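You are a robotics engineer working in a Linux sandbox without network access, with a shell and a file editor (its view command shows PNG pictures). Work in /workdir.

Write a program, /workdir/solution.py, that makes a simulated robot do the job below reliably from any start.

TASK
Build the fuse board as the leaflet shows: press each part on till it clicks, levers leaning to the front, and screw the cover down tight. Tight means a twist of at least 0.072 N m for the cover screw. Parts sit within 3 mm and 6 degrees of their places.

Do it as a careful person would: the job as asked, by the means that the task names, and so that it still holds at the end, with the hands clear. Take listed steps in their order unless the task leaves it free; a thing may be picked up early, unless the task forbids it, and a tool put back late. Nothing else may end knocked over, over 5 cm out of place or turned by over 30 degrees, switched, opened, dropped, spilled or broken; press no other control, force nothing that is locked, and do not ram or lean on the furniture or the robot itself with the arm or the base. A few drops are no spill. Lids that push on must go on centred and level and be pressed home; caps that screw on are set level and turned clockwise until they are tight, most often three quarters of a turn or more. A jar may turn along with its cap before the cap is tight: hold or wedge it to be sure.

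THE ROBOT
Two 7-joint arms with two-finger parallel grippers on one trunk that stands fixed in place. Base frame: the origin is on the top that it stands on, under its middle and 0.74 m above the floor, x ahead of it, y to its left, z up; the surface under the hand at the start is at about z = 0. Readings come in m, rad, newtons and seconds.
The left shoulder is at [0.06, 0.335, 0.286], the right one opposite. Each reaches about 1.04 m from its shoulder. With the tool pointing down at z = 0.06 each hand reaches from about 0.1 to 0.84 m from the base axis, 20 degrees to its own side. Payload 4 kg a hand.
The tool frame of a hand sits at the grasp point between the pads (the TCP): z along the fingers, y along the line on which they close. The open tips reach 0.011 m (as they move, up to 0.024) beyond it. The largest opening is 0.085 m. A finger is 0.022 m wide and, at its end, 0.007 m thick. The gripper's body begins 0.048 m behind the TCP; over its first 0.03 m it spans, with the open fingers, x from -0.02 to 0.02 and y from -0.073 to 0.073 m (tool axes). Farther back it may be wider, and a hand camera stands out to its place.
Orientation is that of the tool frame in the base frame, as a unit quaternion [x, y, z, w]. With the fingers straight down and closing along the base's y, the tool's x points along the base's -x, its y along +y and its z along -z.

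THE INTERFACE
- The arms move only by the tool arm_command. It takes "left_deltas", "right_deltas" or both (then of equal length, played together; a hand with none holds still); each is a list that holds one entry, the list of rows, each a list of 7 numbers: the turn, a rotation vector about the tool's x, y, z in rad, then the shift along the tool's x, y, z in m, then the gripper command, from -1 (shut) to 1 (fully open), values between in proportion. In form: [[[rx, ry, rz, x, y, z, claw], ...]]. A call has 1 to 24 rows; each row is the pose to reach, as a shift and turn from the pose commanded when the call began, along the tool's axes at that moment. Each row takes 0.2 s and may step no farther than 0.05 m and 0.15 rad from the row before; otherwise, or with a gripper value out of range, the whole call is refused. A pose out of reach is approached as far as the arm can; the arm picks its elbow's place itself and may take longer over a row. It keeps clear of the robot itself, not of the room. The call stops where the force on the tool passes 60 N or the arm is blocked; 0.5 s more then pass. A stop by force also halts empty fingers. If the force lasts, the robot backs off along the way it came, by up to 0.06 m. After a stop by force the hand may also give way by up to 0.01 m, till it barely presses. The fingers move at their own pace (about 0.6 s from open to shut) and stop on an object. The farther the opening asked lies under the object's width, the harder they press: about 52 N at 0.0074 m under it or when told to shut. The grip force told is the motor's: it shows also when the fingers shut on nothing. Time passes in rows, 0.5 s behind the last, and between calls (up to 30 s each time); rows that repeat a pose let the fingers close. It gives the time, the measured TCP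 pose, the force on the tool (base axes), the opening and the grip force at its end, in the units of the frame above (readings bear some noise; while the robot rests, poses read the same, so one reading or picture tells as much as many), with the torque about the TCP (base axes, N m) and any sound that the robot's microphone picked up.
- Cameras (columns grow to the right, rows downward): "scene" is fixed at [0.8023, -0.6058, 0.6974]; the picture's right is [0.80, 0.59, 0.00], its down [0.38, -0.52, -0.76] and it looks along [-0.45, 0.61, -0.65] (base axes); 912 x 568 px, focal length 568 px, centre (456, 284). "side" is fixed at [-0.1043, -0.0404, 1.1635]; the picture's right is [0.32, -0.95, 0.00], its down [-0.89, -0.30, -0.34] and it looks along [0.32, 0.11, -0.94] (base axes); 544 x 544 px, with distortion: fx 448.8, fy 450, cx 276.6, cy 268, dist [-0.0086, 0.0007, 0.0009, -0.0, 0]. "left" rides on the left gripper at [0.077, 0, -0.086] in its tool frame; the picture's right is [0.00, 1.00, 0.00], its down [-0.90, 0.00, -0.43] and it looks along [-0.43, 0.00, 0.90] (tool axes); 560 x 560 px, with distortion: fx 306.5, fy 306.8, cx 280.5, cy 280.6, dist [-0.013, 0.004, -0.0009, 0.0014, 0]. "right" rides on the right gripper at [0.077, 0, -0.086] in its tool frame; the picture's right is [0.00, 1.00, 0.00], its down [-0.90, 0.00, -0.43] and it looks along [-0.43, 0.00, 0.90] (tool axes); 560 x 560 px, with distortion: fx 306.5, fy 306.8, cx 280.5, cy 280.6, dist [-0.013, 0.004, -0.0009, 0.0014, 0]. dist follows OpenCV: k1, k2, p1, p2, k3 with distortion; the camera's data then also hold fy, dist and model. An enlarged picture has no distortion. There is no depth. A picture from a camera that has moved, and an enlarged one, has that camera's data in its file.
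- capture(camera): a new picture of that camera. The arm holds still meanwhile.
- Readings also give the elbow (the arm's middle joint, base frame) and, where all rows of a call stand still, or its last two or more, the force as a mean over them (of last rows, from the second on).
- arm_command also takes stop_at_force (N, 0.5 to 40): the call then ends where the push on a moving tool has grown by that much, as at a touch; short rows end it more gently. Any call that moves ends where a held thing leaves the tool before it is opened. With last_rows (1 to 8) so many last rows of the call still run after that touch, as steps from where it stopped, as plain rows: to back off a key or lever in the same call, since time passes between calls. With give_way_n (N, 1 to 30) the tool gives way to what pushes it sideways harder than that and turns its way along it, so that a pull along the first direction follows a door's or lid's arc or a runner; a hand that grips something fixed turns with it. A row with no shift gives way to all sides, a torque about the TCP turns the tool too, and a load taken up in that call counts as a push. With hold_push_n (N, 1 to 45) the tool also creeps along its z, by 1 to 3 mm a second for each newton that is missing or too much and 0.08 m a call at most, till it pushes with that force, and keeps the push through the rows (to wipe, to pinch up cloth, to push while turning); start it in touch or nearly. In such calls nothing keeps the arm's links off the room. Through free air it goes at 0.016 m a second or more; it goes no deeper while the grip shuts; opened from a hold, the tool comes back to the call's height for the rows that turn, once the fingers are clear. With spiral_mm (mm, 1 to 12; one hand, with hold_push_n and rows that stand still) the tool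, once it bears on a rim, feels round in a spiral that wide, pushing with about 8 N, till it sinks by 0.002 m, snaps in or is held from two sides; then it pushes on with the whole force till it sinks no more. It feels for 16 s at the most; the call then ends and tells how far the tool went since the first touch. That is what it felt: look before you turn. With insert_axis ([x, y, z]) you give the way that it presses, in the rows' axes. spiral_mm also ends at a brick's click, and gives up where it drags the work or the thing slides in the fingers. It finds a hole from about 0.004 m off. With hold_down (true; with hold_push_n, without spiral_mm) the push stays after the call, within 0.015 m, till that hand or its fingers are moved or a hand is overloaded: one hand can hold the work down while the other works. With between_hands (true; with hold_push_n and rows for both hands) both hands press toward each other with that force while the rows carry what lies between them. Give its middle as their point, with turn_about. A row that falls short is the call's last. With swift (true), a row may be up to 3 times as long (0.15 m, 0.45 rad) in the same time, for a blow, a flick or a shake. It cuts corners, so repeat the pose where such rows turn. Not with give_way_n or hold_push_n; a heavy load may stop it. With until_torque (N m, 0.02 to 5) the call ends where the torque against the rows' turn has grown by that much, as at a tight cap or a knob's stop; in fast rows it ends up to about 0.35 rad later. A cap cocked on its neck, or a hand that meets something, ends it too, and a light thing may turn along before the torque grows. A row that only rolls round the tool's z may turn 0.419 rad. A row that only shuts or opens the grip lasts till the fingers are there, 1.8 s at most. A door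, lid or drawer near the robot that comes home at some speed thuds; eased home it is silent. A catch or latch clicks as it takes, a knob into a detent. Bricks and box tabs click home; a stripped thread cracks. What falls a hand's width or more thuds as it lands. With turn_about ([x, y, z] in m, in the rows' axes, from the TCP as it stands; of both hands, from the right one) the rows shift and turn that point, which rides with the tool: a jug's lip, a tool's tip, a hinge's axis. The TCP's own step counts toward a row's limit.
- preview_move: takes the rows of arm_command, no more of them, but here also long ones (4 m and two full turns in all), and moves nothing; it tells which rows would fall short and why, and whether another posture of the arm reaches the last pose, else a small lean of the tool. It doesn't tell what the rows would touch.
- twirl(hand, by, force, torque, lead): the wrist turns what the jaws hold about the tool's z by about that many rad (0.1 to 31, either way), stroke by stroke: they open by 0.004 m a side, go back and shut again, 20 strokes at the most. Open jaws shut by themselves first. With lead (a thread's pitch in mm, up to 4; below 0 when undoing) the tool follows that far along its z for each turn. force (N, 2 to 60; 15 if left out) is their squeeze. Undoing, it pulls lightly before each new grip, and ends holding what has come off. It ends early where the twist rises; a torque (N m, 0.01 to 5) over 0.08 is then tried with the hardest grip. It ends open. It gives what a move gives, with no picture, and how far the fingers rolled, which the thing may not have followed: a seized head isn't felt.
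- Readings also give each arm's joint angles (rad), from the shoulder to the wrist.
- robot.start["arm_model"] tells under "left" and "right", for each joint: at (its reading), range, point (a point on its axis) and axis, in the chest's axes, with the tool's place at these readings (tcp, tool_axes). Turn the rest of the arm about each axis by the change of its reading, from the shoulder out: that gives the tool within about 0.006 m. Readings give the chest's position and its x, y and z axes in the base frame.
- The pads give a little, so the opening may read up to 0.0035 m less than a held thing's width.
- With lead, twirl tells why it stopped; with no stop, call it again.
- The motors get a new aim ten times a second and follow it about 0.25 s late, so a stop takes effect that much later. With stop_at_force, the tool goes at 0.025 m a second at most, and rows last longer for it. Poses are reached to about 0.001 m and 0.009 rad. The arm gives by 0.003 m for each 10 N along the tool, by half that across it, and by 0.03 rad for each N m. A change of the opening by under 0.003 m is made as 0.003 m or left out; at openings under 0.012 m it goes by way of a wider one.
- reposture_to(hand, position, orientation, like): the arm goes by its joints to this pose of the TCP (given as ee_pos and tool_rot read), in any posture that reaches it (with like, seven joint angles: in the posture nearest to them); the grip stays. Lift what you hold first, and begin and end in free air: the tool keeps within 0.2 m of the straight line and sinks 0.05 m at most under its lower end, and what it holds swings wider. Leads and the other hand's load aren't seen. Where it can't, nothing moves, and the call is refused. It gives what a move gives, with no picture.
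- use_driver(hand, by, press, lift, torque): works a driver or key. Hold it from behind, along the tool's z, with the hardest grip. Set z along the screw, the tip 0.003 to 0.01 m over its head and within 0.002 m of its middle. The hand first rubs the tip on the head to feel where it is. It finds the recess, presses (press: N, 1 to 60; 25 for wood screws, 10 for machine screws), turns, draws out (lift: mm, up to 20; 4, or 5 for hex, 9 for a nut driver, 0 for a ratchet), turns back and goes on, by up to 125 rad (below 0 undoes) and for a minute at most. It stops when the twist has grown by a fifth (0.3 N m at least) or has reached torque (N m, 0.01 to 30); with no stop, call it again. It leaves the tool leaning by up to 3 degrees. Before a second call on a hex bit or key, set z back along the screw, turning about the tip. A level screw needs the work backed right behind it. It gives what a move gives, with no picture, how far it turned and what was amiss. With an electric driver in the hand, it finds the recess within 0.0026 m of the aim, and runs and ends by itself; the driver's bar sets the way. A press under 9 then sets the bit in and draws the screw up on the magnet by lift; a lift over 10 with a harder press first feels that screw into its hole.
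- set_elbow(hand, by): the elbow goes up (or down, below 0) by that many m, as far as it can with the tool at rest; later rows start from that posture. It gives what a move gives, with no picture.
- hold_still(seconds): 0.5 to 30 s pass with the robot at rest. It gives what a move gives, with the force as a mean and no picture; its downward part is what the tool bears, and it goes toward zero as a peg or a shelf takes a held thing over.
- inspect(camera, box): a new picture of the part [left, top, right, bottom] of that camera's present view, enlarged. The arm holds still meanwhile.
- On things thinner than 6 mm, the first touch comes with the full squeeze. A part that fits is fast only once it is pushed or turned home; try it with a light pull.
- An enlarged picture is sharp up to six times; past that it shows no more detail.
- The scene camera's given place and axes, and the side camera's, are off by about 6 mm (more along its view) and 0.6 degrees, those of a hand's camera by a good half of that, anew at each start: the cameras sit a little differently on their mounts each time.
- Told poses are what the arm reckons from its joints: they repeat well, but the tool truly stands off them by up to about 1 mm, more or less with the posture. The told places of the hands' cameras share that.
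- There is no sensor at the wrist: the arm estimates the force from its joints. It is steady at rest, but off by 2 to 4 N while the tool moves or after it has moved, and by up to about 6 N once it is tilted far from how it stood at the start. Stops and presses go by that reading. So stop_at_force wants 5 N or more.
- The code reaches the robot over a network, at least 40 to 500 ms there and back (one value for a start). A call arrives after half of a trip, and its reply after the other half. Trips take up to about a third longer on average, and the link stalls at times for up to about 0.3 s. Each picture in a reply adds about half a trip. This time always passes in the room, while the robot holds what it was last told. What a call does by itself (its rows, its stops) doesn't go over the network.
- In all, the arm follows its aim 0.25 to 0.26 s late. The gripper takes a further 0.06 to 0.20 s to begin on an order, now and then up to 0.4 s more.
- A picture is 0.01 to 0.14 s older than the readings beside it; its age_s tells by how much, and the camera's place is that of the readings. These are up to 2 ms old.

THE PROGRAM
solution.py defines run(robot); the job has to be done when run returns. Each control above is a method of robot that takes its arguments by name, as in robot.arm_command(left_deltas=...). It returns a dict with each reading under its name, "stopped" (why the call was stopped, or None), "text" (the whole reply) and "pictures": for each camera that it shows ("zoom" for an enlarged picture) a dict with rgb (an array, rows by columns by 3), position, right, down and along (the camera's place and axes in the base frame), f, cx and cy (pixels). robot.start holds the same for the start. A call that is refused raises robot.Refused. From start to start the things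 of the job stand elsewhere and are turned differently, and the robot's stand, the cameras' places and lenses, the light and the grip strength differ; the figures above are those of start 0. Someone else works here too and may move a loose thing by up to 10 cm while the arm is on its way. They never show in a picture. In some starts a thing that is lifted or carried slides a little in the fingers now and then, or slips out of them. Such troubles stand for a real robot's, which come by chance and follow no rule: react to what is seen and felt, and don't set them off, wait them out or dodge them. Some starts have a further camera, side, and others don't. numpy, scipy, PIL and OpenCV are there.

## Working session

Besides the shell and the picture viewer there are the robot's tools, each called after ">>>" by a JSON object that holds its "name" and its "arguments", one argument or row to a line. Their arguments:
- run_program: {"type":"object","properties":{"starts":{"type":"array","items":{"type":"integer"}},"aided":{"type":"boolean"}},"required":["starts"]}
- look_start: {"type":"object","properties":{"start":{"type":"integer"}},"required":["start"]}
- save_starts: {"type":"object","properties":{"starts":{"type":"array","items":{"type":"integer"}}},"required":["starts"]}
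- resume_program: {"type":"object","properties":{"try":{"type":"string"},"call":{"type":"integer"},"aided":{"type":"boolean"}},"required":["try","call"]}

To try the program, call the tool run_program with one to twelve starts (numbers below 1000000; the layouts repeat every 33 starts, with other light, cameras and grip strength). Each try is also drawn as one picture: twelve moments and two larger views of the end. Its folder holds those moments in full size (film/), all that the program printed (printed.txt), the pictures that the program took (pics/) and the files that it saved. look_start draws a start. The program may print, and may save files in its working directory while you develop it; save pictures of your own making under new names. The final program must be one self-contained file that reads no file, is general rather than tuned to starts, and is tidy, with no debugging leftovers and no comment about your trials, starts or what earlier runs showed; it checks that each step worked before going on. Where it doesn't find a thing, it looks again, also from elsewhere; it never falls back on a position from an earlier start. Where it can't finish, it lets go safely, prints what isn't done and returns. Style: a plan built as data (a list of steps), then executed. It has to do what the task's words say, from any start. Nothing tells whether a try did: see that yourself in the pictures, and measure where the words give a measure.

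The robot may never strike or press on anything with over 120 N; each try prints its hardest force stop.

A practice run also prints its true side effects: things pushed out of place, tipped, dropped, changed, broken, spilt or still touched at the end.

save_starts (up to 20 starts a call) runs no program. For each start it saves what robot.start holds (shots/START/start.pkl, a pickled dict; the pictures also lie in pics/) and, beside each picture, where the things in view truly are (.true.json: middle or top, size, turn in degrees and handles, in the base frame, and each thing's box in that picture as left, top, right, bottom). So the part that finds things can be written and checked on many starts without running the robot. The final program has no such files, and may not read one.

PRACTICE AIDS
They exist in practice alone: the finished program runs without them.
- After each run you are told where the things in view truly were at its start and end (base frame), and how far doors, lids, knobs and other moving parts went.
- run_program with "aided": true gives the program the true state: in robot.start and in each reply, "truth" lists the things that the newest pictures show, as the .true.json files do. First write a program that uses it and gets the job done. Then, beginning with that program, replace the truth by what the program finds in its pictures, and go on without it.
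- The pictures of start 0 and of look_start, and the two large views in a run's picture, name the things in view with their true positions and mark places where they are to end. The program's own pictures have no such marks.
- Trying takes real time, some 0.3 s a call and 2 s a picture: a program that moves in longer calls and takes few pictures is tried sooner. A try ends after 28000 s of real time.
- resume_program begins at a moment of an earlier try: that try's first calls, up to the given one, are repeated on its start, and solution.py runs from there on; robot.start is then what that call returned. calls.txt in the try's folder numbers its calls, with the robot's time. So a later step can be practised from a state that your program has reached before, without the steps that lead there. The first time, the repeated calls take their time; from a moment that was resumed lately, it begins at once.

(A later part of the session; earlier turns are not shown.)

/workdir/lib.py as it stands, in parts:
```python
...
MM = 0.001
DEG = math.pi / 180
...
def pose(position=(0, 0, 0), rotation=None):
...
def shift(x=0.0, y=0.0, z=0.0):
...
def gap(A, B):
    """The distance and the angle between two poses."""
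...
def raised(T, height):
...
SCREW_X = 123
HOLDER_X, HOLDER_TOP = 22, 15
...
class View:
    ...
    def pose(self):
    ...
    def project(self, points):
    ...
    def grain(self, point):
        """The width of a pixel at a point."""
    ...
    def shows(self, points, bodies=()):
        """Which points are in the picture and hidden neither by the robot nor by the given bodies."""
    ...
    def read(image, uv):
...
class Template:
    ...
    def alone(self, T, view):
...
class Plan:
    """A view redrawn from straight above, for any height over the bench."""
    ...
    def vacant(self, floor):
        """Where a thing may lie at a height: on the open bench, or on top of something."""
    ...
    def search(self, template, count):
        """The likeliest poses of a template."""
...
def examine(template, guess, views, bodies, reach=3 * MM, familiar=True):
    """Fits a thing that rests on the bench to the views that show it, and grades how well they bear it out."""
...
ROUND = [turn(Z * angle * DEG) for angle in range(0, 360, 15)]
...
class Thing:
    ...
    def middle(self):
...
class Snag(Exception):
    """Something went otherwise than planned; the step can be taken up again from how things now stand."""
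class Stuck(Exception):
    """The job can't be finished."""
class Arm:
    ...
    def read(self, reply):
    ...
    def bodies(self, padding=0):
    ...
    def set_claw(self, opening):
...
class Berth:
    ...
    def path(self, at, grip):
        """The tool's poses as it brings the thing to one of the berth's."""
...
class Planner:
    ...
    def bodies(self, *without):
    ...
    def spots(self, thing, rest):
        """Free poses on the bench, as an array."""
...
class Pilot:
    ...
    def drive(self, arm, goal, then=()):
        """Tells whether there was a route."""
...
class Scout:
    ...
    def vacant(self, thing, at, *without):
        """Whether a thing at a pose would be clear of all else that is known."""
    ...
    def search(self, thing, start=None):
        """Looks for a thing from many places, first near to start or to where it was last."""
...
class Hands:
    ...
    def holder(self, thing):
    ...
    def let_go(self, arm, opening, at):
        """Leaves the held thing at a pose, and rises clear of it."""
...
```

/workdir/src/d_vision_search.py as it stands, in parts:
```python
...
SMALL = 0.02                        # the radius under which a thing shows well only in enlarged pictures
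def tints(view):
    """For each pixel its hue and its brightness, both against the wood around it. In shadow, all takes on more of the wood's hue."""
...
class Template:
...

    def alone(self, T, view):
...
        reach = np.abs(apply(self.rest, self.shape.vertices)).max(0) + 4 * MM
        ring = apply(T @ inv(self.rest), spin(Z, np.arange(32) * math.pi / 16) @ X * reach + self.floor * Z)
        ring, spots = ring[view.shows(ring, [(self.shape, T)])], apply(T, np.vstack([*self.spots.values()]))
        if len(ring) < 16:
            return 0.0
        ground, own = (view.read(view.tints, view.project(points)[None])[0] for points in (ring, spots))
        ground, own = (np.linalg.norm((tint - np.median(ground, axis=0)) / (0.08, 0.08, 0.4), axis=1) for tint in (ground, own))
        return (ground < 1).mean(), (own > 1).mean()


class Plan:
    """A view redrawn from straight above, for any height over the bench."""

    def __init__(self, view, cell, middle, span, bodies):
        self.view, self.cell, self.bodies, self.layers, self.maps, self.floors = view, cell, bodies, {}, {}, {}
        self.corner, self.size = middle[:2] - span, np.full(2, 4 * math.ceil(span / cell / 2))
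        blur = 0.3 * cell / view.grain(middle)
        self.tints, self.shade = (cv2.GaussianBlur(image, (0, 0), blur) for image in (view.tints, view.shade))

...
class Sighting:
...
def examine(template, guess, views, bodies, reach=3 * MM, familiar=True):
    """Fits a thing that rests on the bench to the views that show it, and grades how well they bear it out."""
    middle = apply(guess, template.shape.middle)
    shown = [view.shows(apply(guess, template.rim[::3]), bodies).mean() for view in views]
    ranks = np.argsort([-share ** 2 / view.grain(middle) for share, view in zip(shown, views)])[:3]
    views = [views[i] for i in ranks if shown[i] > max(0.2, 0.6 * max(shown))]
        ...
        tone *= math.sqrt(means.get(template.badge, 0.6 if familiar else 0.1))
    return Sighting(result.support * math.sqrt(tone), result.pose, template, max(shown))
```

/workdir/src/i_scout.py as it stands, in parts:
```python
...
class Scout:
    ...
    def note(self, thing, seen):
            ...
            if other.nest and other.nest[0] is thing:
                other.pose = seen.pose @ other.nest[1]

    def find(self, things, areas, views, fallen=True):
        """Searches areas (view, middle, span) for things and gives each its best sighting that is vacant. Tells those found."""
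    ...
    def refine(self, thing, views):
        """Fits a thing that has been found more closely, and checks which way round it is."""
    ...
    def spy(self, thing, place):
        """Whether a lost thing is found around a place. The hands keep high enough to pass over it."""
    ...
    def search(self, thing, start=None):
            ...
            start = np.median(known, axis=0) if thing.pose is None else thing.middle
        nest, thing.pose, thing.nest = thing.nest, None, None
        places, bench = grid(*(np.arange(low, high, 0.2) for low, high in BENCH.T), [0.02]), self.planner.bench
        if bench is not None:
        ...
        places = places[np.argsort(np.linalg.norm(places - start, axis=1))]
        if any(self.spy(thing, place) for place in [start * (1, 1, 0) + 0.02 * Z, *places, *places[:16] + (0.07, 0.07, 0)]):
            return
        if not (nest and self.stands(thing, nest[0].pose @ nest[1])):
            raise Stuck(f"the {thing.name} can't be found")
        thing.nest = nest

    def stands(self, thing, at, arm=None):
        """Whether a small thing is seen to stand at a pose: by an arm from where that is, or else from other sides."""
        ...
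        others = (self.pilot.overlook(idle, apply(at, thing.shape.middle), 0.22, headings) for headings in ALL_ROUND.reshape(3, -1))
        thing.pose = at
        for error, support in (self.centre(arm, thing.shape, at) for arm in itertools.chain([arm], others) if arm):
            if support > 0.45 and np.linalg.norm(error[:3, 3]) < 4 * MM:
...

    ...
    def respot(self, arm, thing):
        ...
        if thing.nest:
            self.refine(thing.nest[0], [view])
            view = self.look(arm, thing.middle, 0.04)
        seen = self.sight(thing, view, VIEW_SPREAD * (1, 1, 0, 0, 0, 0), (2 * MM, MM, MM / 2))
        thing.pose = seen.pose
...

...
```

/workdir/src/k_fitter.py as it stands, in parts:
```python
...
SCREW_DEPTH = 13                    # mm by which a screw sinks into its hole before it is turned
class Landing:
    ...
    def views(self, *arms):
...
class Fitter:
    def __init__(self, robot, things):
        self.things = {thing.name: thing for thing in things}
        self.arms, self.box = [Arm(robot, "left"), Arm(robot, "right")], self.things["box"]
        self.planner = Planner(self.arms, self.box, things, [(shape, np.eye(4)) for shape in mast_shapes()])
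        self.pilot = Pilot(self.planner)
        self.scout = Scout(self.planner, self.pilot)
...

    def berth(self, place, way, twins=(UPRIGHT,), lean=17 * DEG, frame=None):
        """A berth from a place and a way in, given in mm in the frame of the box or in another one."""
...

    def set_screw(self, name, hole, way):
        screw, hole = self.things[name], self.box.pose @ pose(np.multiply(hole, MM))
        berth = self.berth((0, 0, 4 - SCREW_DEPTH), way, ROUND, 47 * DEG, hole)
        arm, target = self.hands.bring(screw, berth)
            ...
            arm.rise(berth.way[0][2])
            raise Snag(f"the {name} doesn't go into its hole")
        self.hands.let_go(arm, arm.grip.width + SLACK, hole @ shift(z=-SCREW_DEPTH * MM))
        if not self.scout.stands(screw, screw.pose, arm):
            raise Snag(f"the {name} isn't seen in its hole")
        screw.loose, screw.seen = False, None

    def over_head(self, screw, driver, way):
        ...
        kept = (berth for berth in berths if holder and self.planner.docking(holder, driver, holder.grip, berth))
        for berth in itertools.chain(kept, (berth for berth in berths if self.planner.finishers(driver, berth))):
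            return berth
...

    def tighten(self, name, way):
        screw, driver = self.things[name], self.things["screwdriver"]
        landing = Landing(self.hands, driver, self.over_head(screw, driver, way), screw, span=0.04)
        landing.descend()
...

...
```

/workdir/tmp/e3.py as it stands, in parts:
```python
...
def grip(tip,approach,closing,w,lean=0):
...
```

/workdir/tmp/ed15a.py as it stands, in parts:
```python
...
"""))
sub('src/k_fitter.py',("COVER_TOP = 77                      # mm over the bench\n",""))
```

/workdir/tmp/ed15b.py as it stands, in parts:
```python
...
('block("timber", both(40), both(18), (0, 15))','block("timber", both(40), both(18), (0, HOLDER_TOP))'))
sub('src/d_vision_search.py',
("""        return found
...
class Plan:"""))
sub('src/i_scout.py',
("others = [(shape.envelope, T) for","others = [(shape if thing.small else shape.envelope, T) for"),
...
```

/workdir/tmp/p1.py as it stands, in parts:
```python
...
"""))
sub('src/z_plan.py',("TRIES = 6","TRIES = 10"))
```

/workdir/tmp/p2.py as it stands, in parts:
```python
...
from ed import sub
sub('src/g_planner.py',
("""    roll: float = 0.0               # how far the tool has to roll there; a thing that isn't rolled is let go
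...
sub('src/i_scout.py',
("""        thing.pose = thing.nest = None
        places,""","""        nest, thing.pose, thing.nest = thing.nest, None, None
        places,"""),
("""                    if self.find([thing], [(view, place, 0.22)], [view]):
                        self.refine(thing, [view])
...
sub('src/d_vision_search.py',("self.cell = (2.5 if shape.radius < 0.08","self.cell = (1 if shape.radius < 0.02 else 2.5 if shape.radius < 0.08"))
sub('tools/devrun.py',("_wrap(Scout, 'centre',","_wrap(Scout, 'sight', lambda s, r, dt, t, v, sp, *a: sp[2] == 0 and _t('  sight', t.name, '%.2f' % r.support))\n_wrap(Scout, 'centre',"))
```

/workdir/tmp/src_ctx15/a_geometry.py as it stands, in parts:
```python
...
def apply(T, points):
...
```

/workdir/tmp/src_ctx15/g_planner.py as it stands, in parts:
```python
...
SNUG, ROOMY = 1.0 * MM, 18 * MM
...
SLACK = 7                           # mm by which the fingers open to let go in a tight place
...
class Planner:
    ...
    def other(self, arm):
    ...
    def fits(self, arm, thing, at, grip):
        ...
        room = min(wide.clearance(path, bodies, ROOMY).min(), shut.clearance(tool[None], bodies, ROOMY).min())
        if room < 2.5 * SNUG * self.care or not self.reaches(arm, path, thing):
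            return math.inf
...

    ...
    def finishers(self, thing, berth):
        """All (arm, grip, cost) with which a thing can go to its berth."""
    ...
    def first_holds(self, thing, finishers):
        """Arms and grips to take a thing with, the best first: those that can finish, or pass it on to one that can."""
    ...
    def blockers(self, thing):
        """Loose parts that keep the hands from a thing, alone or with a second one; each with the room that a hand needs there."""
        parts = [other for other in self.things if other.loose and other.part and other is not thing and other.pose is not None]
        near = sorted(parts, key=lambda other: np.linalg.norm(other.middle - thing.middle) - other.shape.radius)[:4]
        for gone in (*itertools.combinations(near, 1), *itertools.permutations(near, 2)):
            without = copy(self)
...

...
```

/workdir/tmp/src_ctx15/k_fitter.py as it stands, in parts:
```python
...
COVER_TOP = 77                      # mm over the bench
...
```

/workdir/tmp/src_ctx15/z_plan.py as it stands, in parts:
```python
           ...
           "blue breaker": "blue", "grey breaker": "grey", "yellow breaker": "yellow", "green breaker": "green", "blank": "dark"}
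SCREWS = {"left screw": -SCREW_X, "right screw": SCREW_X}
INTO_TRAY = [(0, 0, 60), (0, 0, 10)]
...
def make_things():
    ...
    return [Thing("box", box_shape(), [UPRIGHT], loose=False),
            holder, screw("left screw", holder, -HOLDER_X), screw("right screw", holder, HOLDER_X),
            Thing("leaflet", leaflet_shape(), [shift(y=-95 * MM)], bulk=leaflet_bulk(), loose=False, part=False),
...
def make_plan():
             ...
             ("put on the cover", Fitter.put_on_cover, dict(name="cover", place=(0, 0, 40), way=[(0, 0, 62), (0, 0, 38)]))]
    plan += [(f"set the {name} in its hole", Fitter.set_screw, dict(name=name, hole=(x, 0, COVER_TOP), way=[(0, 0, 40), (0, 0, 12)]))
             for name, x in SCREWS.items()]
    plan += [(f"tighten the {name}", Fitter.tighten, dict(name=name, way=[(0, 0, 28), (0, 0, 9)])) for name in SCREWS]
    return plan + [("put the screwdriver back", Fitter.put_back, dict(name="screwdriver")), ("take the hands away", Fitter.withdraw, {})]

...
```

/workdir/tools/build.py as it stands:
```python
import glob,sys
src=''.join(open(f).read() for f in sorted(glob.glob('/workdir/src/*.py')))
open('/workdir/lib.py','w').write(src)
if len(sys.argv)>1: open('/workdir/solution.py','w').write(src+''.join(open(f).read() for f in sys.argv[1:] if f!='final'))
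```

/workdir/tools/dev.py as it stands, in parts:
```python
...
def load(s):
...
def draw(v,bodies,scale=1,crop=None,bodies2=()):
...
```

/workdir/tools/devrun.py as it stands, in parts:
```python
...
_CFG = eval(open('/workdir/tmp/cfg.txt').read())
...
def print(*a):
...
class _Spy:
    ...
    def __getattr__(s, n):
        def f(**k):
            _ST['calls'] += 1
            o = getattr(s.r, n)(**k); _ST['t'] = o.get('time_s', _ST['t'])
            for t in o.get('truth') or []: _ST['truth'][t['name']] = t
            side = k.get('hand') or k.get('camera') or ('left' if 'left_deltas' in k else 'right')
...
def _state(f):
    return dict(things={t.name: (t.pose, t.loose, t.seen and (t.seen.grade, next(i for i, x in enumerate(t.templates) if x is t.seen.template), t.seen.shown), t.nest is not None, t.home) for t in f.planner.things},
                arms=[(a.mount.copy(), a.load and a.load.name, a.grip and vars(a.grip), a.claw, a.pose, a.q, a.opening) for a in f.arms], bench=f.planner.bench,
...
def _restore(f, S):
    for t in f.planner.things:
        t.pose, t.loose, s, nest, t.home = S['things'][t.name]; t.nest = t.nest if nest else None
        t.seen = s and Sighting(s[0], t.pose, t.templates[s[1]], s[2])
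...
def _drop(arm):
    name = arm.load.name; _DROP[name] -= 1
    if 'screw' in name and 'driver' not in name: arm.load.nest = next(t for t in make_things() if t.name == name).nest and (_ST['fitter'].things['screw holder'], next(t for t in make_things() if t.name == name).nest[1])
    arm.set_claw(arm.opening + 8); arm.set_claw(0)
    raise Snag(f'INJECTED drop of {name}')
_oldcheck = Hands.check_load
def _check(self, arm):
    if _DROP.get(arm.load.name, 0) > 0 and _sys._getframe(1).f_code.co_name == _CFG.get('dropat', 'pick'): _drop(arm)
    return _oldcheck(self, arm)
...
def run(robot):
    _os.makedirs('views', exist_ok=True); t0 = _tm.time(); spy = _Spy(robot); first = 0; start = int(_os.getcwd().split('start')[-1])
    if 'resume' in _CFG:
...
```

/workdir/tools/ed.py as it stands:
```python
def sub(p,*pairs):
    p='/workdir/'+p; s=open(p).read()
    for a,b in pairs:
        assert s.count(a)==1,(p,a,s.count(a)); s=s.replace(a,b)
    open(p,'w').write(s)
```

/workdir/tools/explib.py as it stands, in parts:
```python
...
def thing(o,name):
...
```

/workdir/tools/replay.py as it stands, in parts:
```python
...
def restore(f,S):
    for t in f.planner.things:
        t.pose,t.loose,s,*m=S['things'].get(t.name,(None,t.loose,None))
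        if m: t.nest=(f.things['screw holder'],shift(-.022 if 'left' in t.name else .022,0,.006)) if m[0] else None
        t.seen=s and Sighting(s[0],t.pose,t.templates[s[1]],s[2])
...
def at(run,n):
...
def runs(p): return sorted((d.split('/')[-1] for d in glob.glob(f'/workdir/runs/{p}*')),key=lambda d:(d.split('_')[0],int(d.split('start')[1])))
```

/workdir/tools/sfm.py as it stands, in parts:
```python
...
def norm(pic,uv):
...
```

```bash
cd /workdir && sed -n 1,58p src/a_geometry.py; cat > tmp/d36.py <<'E'
import sys,re; sys.path.insert(0,'/workdir/tools')
from replay import *
import time
out=[]
for run in runs('053'):
    L=open(f'runs/{run}/trace.txt').read().split('\n'); n=None; cnt=0
    for i,l in enumerate(L):
        if ' look ' in l: n=int(l.split()[-1])
        m=re.search(r'find \S+ (left|right) screw:(0\.\d+)@\[(.*)\]',l) or re.search(r'find \S+ (left|right) screw:(NONE)()',l)
        if not m or n is None: continue
        f,arm,v,T=at(run,n); s=f.things[m[1]+' screw']; zoom=v.focal[0]>400
        H=f.things['screw holder']
        if m[2]=='NONE' and (zoom or not v.shows(H.middle[None])[0]): continue
        cnt+=1
        if cnt>22: break
        s.pose=None; s.nest=None; bodies=f.planner.bodies(s)
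        places=[(np.array(m[3].split(),float)/1000,0.025)] if m[3] else []
        if not zoom and v.shows(H.middle[None])[0]: places.append((H.middle,0.06))
        for p,span in places:
            P=Plan(v,0.001,p,span,bodies)
            for k,t in enumerate(s.templates):
                for g in P.search(t,4):
                    if f.scout.vacant(s,g):
                        seen=examine(t,g,[v],bodies,0.002,False)
                        if seen.grade>0.33:
                            a=t.alone(seen.pose,v)
                            im=draw(v,[(s.shape,seen.pose)],6 if not zoom else 1,(apply(seen.pose,s.shape.middle),130)); im=cv2.resize(im,(120,120),interpolation=cv2.INTER_AREA)
                            out.append((run,n,zoom,k,seen.grade,a,im))
pickle.dump(out,open('tmp/d36.pkl','wb')); print(len(out))
E
time python tmp/d36.py
```

```text
"""Builds the fuse board.

The hands' cameras find the things by fitting their shapes to the pictures. A planner picks grips and routes that touch
nothing, and each part is guided to its place against the box. The job is the list of steps in make_plan; a step that
hits a snag is taken up again from how things then stand.
"""

import heapq
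import itertools
import math
from contextlib import suppress
from copy import copy
from dataclasses import dataclass, field, replace
from functools import cache, cached_property, partial

import cv2
import numpy as np
from scipy.optimize import least_squares
from scipy.spatial import ConvexHull
from scipy.spatial.transform import Rotation

MM = 0.001
DEG = math.pi / 180
X, Y, Z = np.eye(3)


# ---------------------------------------------------------------- poses (4 x 4 matrices)

def unit(v):
    v = np.asarray(v, float)
    return v / (np.linalg.norm(v, axis=-1, keepdims=True) + 1e-12)


def pose(position=(0, 0, 0), rotation=None):
    T = np.eye(4)
    T[:3, 3] = position
    if rotation is not None:
        T[:3, :3] = rotation
    return T


def shift(x=0.0, y=0.0, z=0.0):
    return pose((x, y, z))


def turn(rotvec):
    return pose(rotation=cv2.Rodrigues(np.asarray(rotvec, float))[0])


def inv(T):
    return pose(-T[:3, :3].T @ T[:3, 3], T[:3, :3].T)


def apply(T, points):
    return np.asarray(points) @ T[:3, :3].T + T[:3, 3]


def rotvec(T):
640
real	0m49.457s
user	0m46.625s
sys	0m5.894s
```

```bash
cd /workdir && cat > tmp/d37.py <<'E'
import pickle,cv2,numpy as np,sys
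out=pickle.load(open('tmp/d36.pkl','rb'))
def sc(o):
    a=o[5] or (0,0); return o[4]*a[0]**2*a[1]
out.sort(key=lambda o:-sc(o))
ims=[]
for o in out[:112]:
    im=o[6].copy(); a=o[5] or (0,0)
    cv2.putText(im,f"{o[4]:.2f} {a[0]:.2f} {a[1]:.2f}",(1,12),0,0.42,(0,0,255),1); cv2.putText(im,f"{o[0][9:]}/{o[1]} {'Z' if o[2] else ''} t{o[3]}",(1,115),0,0.42,(0,255,0),1); ims.append(im)
while len(ims)%16: ims.append(ims[0]*0)
cv2.imwrite('tmp/o.png',np.vstack([np.hstack(ims[i:i+16]) for i in range(0,len(ims),16)]))
E
python tmp/d37.py
```

```text
(no output)
```

View /workdir/tmp/o.png

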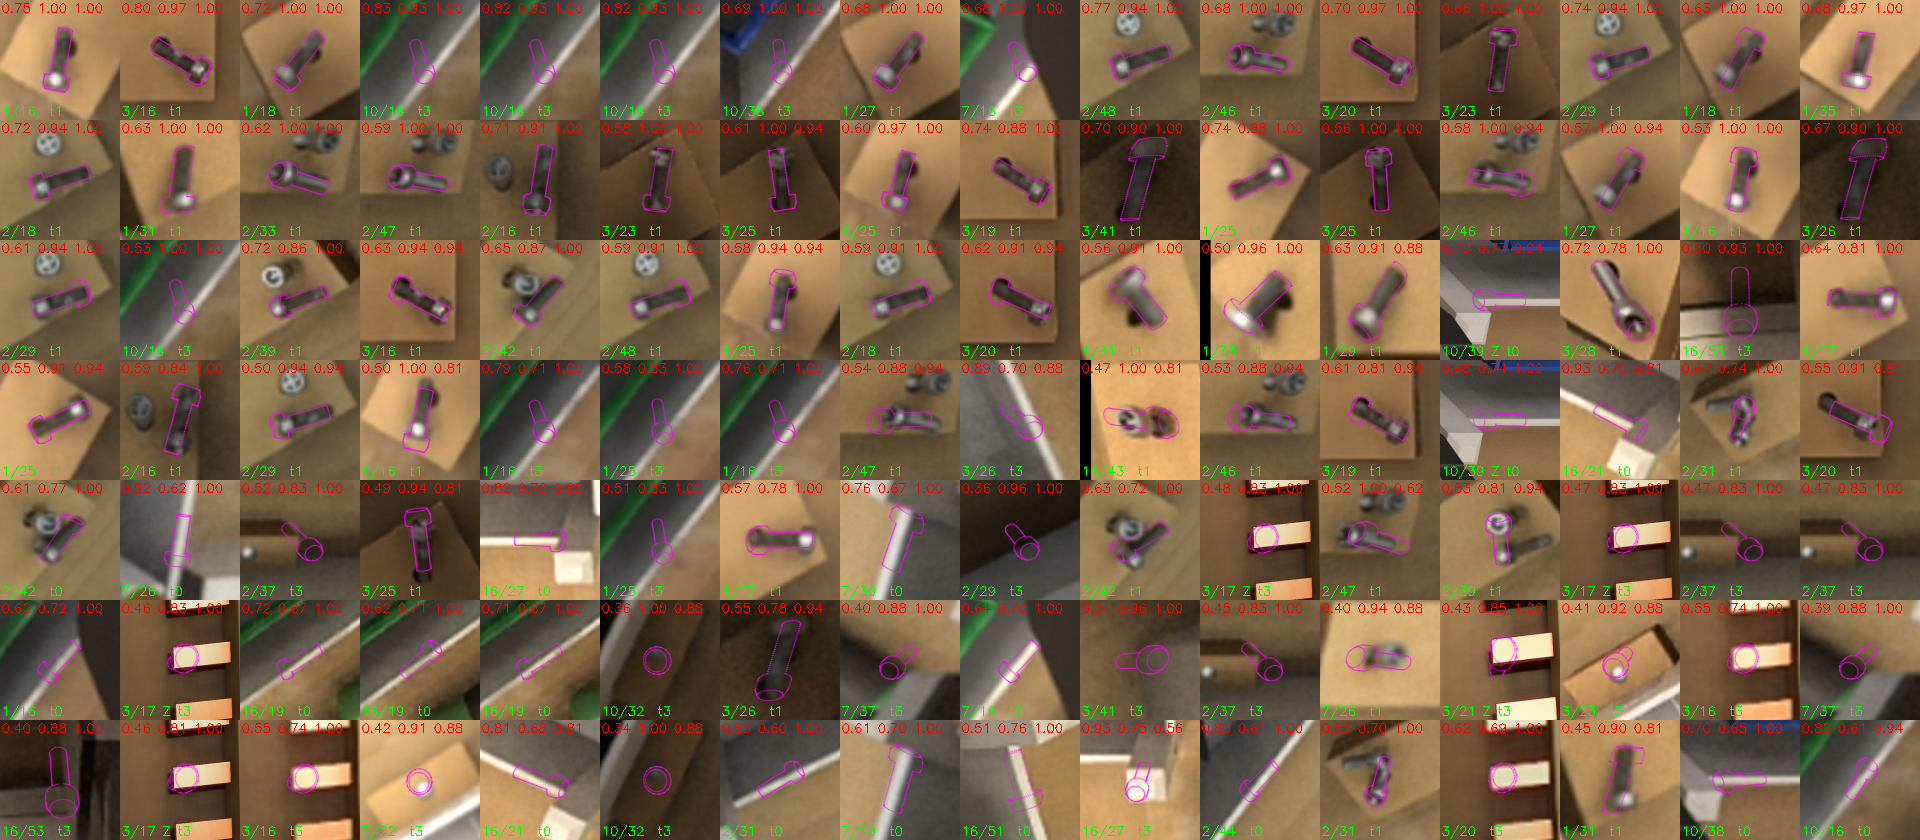

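```bash
cd /workdir && cat > tmp/ed15c.py <<'E'
import sys,re; sys.path.insert(0,'tools')
p='src/d_vision_search.py'; s=open(p).read()
a=s.index("    def alone(self, T, view):"); b=s.index("class Plan:")
s=s[:a]+'''    def alone(self, T, view):
        """How well it stands out from plain ground all round it, from 0 to 1."""
        outline = cv2.convexHull(np.int32(np.round(view.project(apply(T, self.shape.vertices)))))
        away = cv2.distanceTransform(cv2.fillConvexPoly(np.ones(view.size[::-1], np.uint8), outline, 0), cv2.DIST_L2, 3)
        ground = view.tints[np.abs(away * view.grain(T[:3, 3]) - 3 * MM) < 1.5 * MM]
        own = view.read(view.tints, view.project(apply(T, np.vstack([*self.spots.values()])))[None])[0]
        ground, own = (np.linalg.norm((tint - np.median(ground, axis=0)) / (0.08, 0.08, 0.4), axis=1) < 1 for tint in (ground, own))
        return ground.mean(), (1 - own.mean())


'''+s[b:]
open(p,'w').write(s)
E
python tmp/ed15c.py && python tools/build.py && sed -i 's/a=t.alone(seen.pose,v)/a=(*t.alone(seen.pose,v),seen.shown)/' tmp/d36.py && python tmp/d36.py && sed -i 's/return o\[4\]\*a\[0\]\*\*2\*a\[1\]/return o[4]*a[0]**2*a[1]*a[2]**2/; s/f"{o\[4\]:.2f} {a\[0\]:.2f} {a\[1\]:.2f}"/f"{sc(o):.2f} {a[0]:.2f} {a[2]:.2f}"/' tmp/d37.py && python tmp/d37.py
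```

```text
640
```

View /workdir/tmp/o.png

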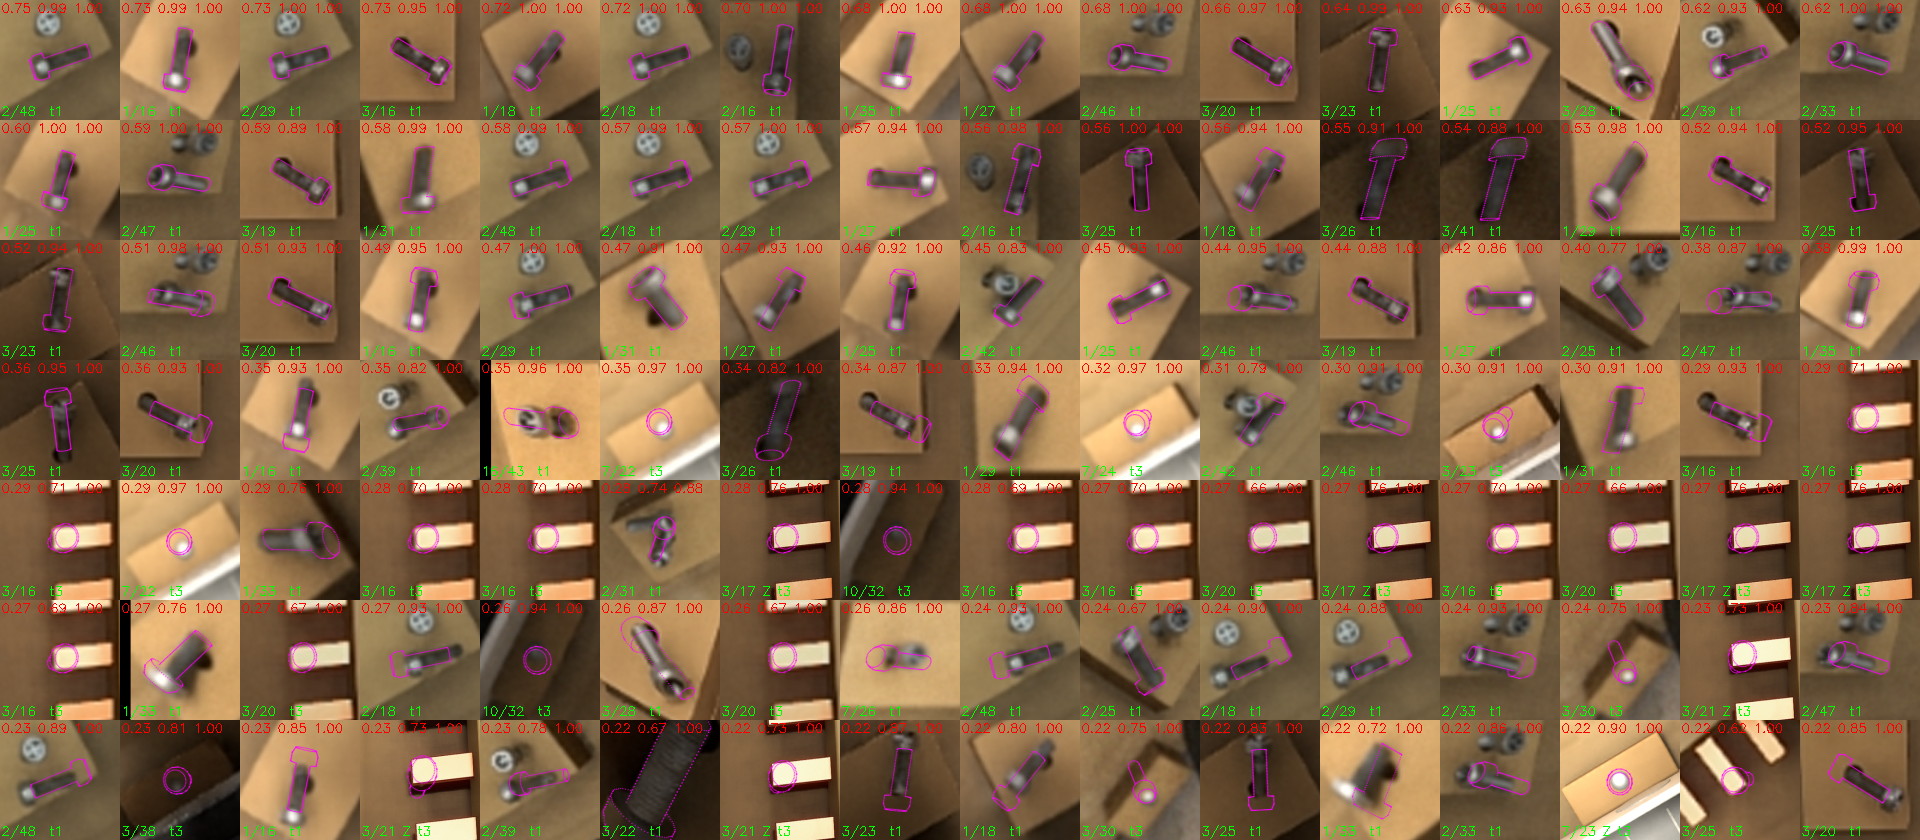

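```bash
cd /workdir && cat > tmp/ed15d.py <<'E'
import sys,re; sys.path.insert(0,'tools')
from ed import sub
sub('src/d_vision_search.py',
("        return ground.mean(), (1 - own.mean())\n","        return ground.mean() ** 2 * (1 - own.mean())\n"),
("""    return Sighting(result.support * math.sqrt(tone), result.pose, template, max(shown))""",
"""    if template.shape.radius < SMALL and views:
        tone *= (template.alone(result.pose, views[0]) * max(shown) ** 2) ** 2
    return Sighting(result.support * math.sqrt(tone), result.pose, template, max(shown))"""))
sub('src/i_scout.py',
("""                other.pose = seen.pose @ other.nest[1]
""","""                other.pose = seen.pose @ other.nest[1]
                other.sockets = (other.pose,)
"""),
("""        \"\"\"Looks for a thing from many places, first near to start or to where it was last.\"\"\"""",
"""        \"\"\"Looks for a thing: near to start or to where it was last, then in its sockets, then from many places.\"\"\""""),
("        nest, thing.pose, thing.nest = thing.nest, None, None\n","""        thing.pose = thing.nest = None
        if self.spy(thing, start * (1, 1, 0) + 0.02 * Z) or any(self.stands(thing, at) for at in thing.sockets):
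            return
"""),
("""        if any(self.spy(thing, place) for place in [start * (1, 1, 0) + 0.02 * Z, *places, *places[:16] + (0.07, 0.07, 0)]):
            return
        if not (nest and self.stands(thing, nest[0].pose @ nest[1])):
            raise Stuck(f"the {thing.name} can't be found")
        thing.nest = nest
""","""        if not any(self.spy(thing, place) for place in [*places, *places[:16] + (0.07, 0.07, 0)]):
            raise Stuck(f"the {thing.name} can't be found")
"""),
("""        thing.pose = at
        for error, support""","""        thing.pose, thing.seen = at, None
        for error, support"""),
("""            self.refine(thing.nest[0], [view])
            view""","""            self.refine(thing.nest[0], [view])
        if thing.small:
            view"""))
sub('src/g_planner.py',
("if room < 2.5 * SNUG * self.care or not","if room < SNUG * (1 if thing.small else 2.5 * self.care) or not"),
("""        parts = [other for other in self.things if other.loose and other.part and other is not thing and other.pose is not None]
""","""        parts = [other for other in self.things
                 if other.loose and other.part and not other.small and other is not thing and other.pose is not None]
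"""))
sub('src/k_fitter.py',
("""        self.arms, self.box = [Arm(robot, "left"), Arm(robot, "right")], self.things["box"]
""","""        self.arms, self.box = [Arm(robot, "left"), Arm(robot, "right")], self.things["box"]
        self.screws = [thing for thing in things if thing.name.endswith("screw")]
"""),
("""    def set_screw(self, name, hole, way):
        screw, hole = self.things[name], self.box.pose @ pose(np.multiply(hole, MM))
        berth""","""    def set_screw(self, hole, way):
        \"\"\"Takes whichever screw is the readiest. One that has slipped into the hole stays there.\"\"\"
        hole = self.box.pose @ pose(np.multiply(hole, MM))
        seat = raised(hole, -SCREW_DEPTH * MM)
        screw = max((each for each in self.screws if each.loose),
                    key=lambda each: (np.allclose(each.pose, seat), bool(self.hands.holder(each)), round(each.pose[2, 2])))
        screw.sockets = (screw.sockets[0], seat)
        if not np.allclose(screw.pose, seat):
            self.insert(screw, hole, seat, way)
        screw.loose = False

    def insert(self, screw, hole, seat, way):
        berth"""),
("""            raise Snag(f"the {name} doesn't go into its hole")
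        self.hands.let_go(arm, arm.grip.width + SLACK, hole @ shift(z=-SCREW_DEPTH * MM))
        if not self.scout.stands(screw, screw.pose, arm):
            raise Snag(f"the {name} isn't seen in its hole")
        screw.loose, screw.seen = False, None
""","""            raise Snag(f"the {screw.name} doesn't go into its hole")
        self.hands.let_go(arm, arm.grip.width + SLACK, seat)
        if not self.scout.stands(screw, seat, arm):
            raise Snag(f"the {screw.name} isn't seen in its hole")
"""),
("""    def tighten(self, name, way):
        screw, driver = self.things[name], self.things["screwdriver"]
""","""    def tighten(self, hole, way):
        hole, driver = apply(self.box.pose, np.multiply(hole, MM)), self.things["screwdriver"]
        screw = min(self.screws, key=lambda each: np.linalg.norm(each.middle - hole))
"""))
sub('src/z_plan.py',
("""SCREWS = {"left screw": -SCREW_X, "right screw": SCREW_X}""","""HOLES = {"left": (-SCREW_X, 0, COVER_TOP), "right": (SCREW_X, 0, COVER_TOP)}"""),
("""screw("left screw", holder, -HOLDER_X), screw("right screw", holder, HOLDER_X)""","""screw("first screw", holder, -HOLDER_X), screw("second screw", holder, HOLDER_X)"""),
("""    plan += [(f"set the {name} in its hole", Fitter.set_screw, dict(name=name, hole=(x, 0, COVER_TOP), way=[(0, 0, 40), (0, 0, 12)]))
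             for name, x in SCREWS.items()]
    plan += [(f"tighten the {name}", Fitter.tighten, dict(name=name, way=[(0, 0, 28), (0, 0, 9)])) for name in SCREWS]
""","""    plan += [(f"set a screw in the {side} hole", Fitter.set_screw, dict(hole=hole, way=[(0, 0, 40), (0, 0, 12)]))
             for side, hole in HOLES.items()]
    plan += [(f"tighten the screw on the {side}", Fitter.tighten, dict(hole=hole, way=[(0, 0, 28), (0, 0, 9)]))
             for side, hole in HOLES.items()]
"""))
sub('tools/devrun.py',
("""    if 'screw' in name and 'driver' not in name: arm.load.nest = next(t for t in make_things() if t.name == name).nest and (_ST['fitter'].things['screw holder'], next(t for t in make_things() if t.name == name).nest[1])
""",""),
("            _ST['calls'] += 1\n","            _ST['calls'] += 1\n            if _ST['calls'] > _CFG.get('maxcalls', 1e9): raise ZeroDivisionError('maxcalls')\n"),
("""_sys._getframe(1).f_code.co_name == _CFG.get('dropat', 'pick')""","""_sys._getframe(1).f_code.co_name == (lambda d: d.get(_ST['start'], 'pick') if isinstance(d, dict) else d)(_CFG.get('dropat', 'pick'))"""),
("start = int(_os.getcwd().split('start')[-1])","start = _ST['start'] = int(_os.getcwd().split('start')[-1])"),
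("t.nest is not None, t.home) for","t.nest is not None, t.home, t.sockets) for"),
("t.pose, t.loose, s, nest, t.home = S","t.pose, t.loose, s, nest, t.home, t.sockets = S"))
sub('tools/replay.py',
("S['things'].get(t.name,(None,t.loose,None))","S['things'].get(t.name) or S['things'].get({'first screw':'left screw','second screw':'right screw'}.get(t.name),(None,t.loose,None))"),
("-.022 if 'left' in t.name","-.022 if 'first' in t.name"))
E
python tmp/ed15d.py && python tools/build.py && grep -n "screw" tools/summ.py; cat > tmp/d38.py <<'E'
import sys; sys.path.insert(0,'/workdir/tools')
from replay import *
import time
for run,n,name in (('053_start1',16,'first'),('053_start1',25,'second'),('053_start2',16,'first'),('053_start3',16,'first'),('053_start7',16,'first'),('053_start10',16,'first'),('053_start16',18,'first')):
    f,arm,v,T=at(run,n); s=f.things[name+' screw']; s.pose=s.nest=None; H=f.things['screw holder']
    if name=='second': f.things['first screw'].pose=None
    t=time.time(); r=f.scout.find([s],[(v,H.middle,0.22)],[v]); print(run,n,'%.1fs'%(time.time()-t), r and (round(s.seen.grade,2), s.middle*1000))
    if r:
        hole=f.box.pose@pose((-.123,0,.077)); b=f.berth((0,0,4-SCREW_DEPTH),[(0,0,40),(0,0,12)],ROUND,47*DEG,hole)
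        t=time.time(); fin=f.planner.finishers(s,b); print('  finishers',len(fin),'%.1fs'%(time.time()-t))
        for a,g in itertools.islice(f.planner.first_holds(s,fin),4): print('   ',a.side,g.width,g.ready,round(math.degrees(math.acos(-(s.pose@g.pose)[2,2]))),any(g is x[1] and a is x[0] for x in fin),'%.1fs'%(time.time()-t))
E
python tmp/d38.py
```

```text
053_start1 16 1.5s (np.float64(0.73), array([225.  , 293.21,  18.61]))
  finishers 360 3.2s
    right 9 22 18 False 4.3s
    right 9 22 18 False 4.9s
    right 9 14 18 False 5.5s
    right 9 14 18 False 6.1s
053_start1 25 1.6s (np.float64(0.63), array([231.09, 348.34,  18.61]))
  finishers 360 3.3s
    left 9 14 38 True 3.6s
    left 9 14 38 True 3.6s
    right 9 22 52 False 5.6s
    right 9 22 52 False 6.7s
053_start2 16 1.8s (np.float64(0.7), array([238.24, 241.92,  18.61]))
  finishers 360 3.2s
053_start3 16 1.3s (np.float64(0.73), array([219.68, 446.49,  18.61]))
  finishers 360 3.1s
    left 9 22 32 False 3.5s
    left 9 22 32 False 4.3s
    left 9 14 32 False 4.7s
    left 9 14 32 False 5.5s
053_start7 16 1.3s []
053_start10 16 1.3s []
053_start16 18 1.2s []
```

```bash
cd /workdir && python - <<'E'
import sys; sys.path.insert(0,'tools')
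from ed import sub
sub('tools/devrun.py',
("""    arm.set_claw(arm.opening + 8); arm.set_claw(0)
""","""    if _ST['start'] in _CFG.get('aside', ()):
        pl = _ST['fitter'].planner; rng = np.random.default_rng(_ST['start'] + _ST['calls'])
        for _ in range(30):
            goal = shift(*rng.normal(0, 0.06, 2), 0.03) @ arm.pose
            if gap(goal, arm.pose)[0] > 0.06 and _ST['fitter'].pilot.drive(arm, goal): break
    arm.set_claw(arm.opening + 8); arm.set_claw(0)
"""))
E
echo "dict(steps=[0,13,14,15],drop={'first screw':1,'second screw':1},dropat={7:'bring',10:'bring'},aside=(16,4),maxcalls=520)" > tmp/cfg.txt && python tools/build.py tools/devrun.py
```

```text
(no output)
```

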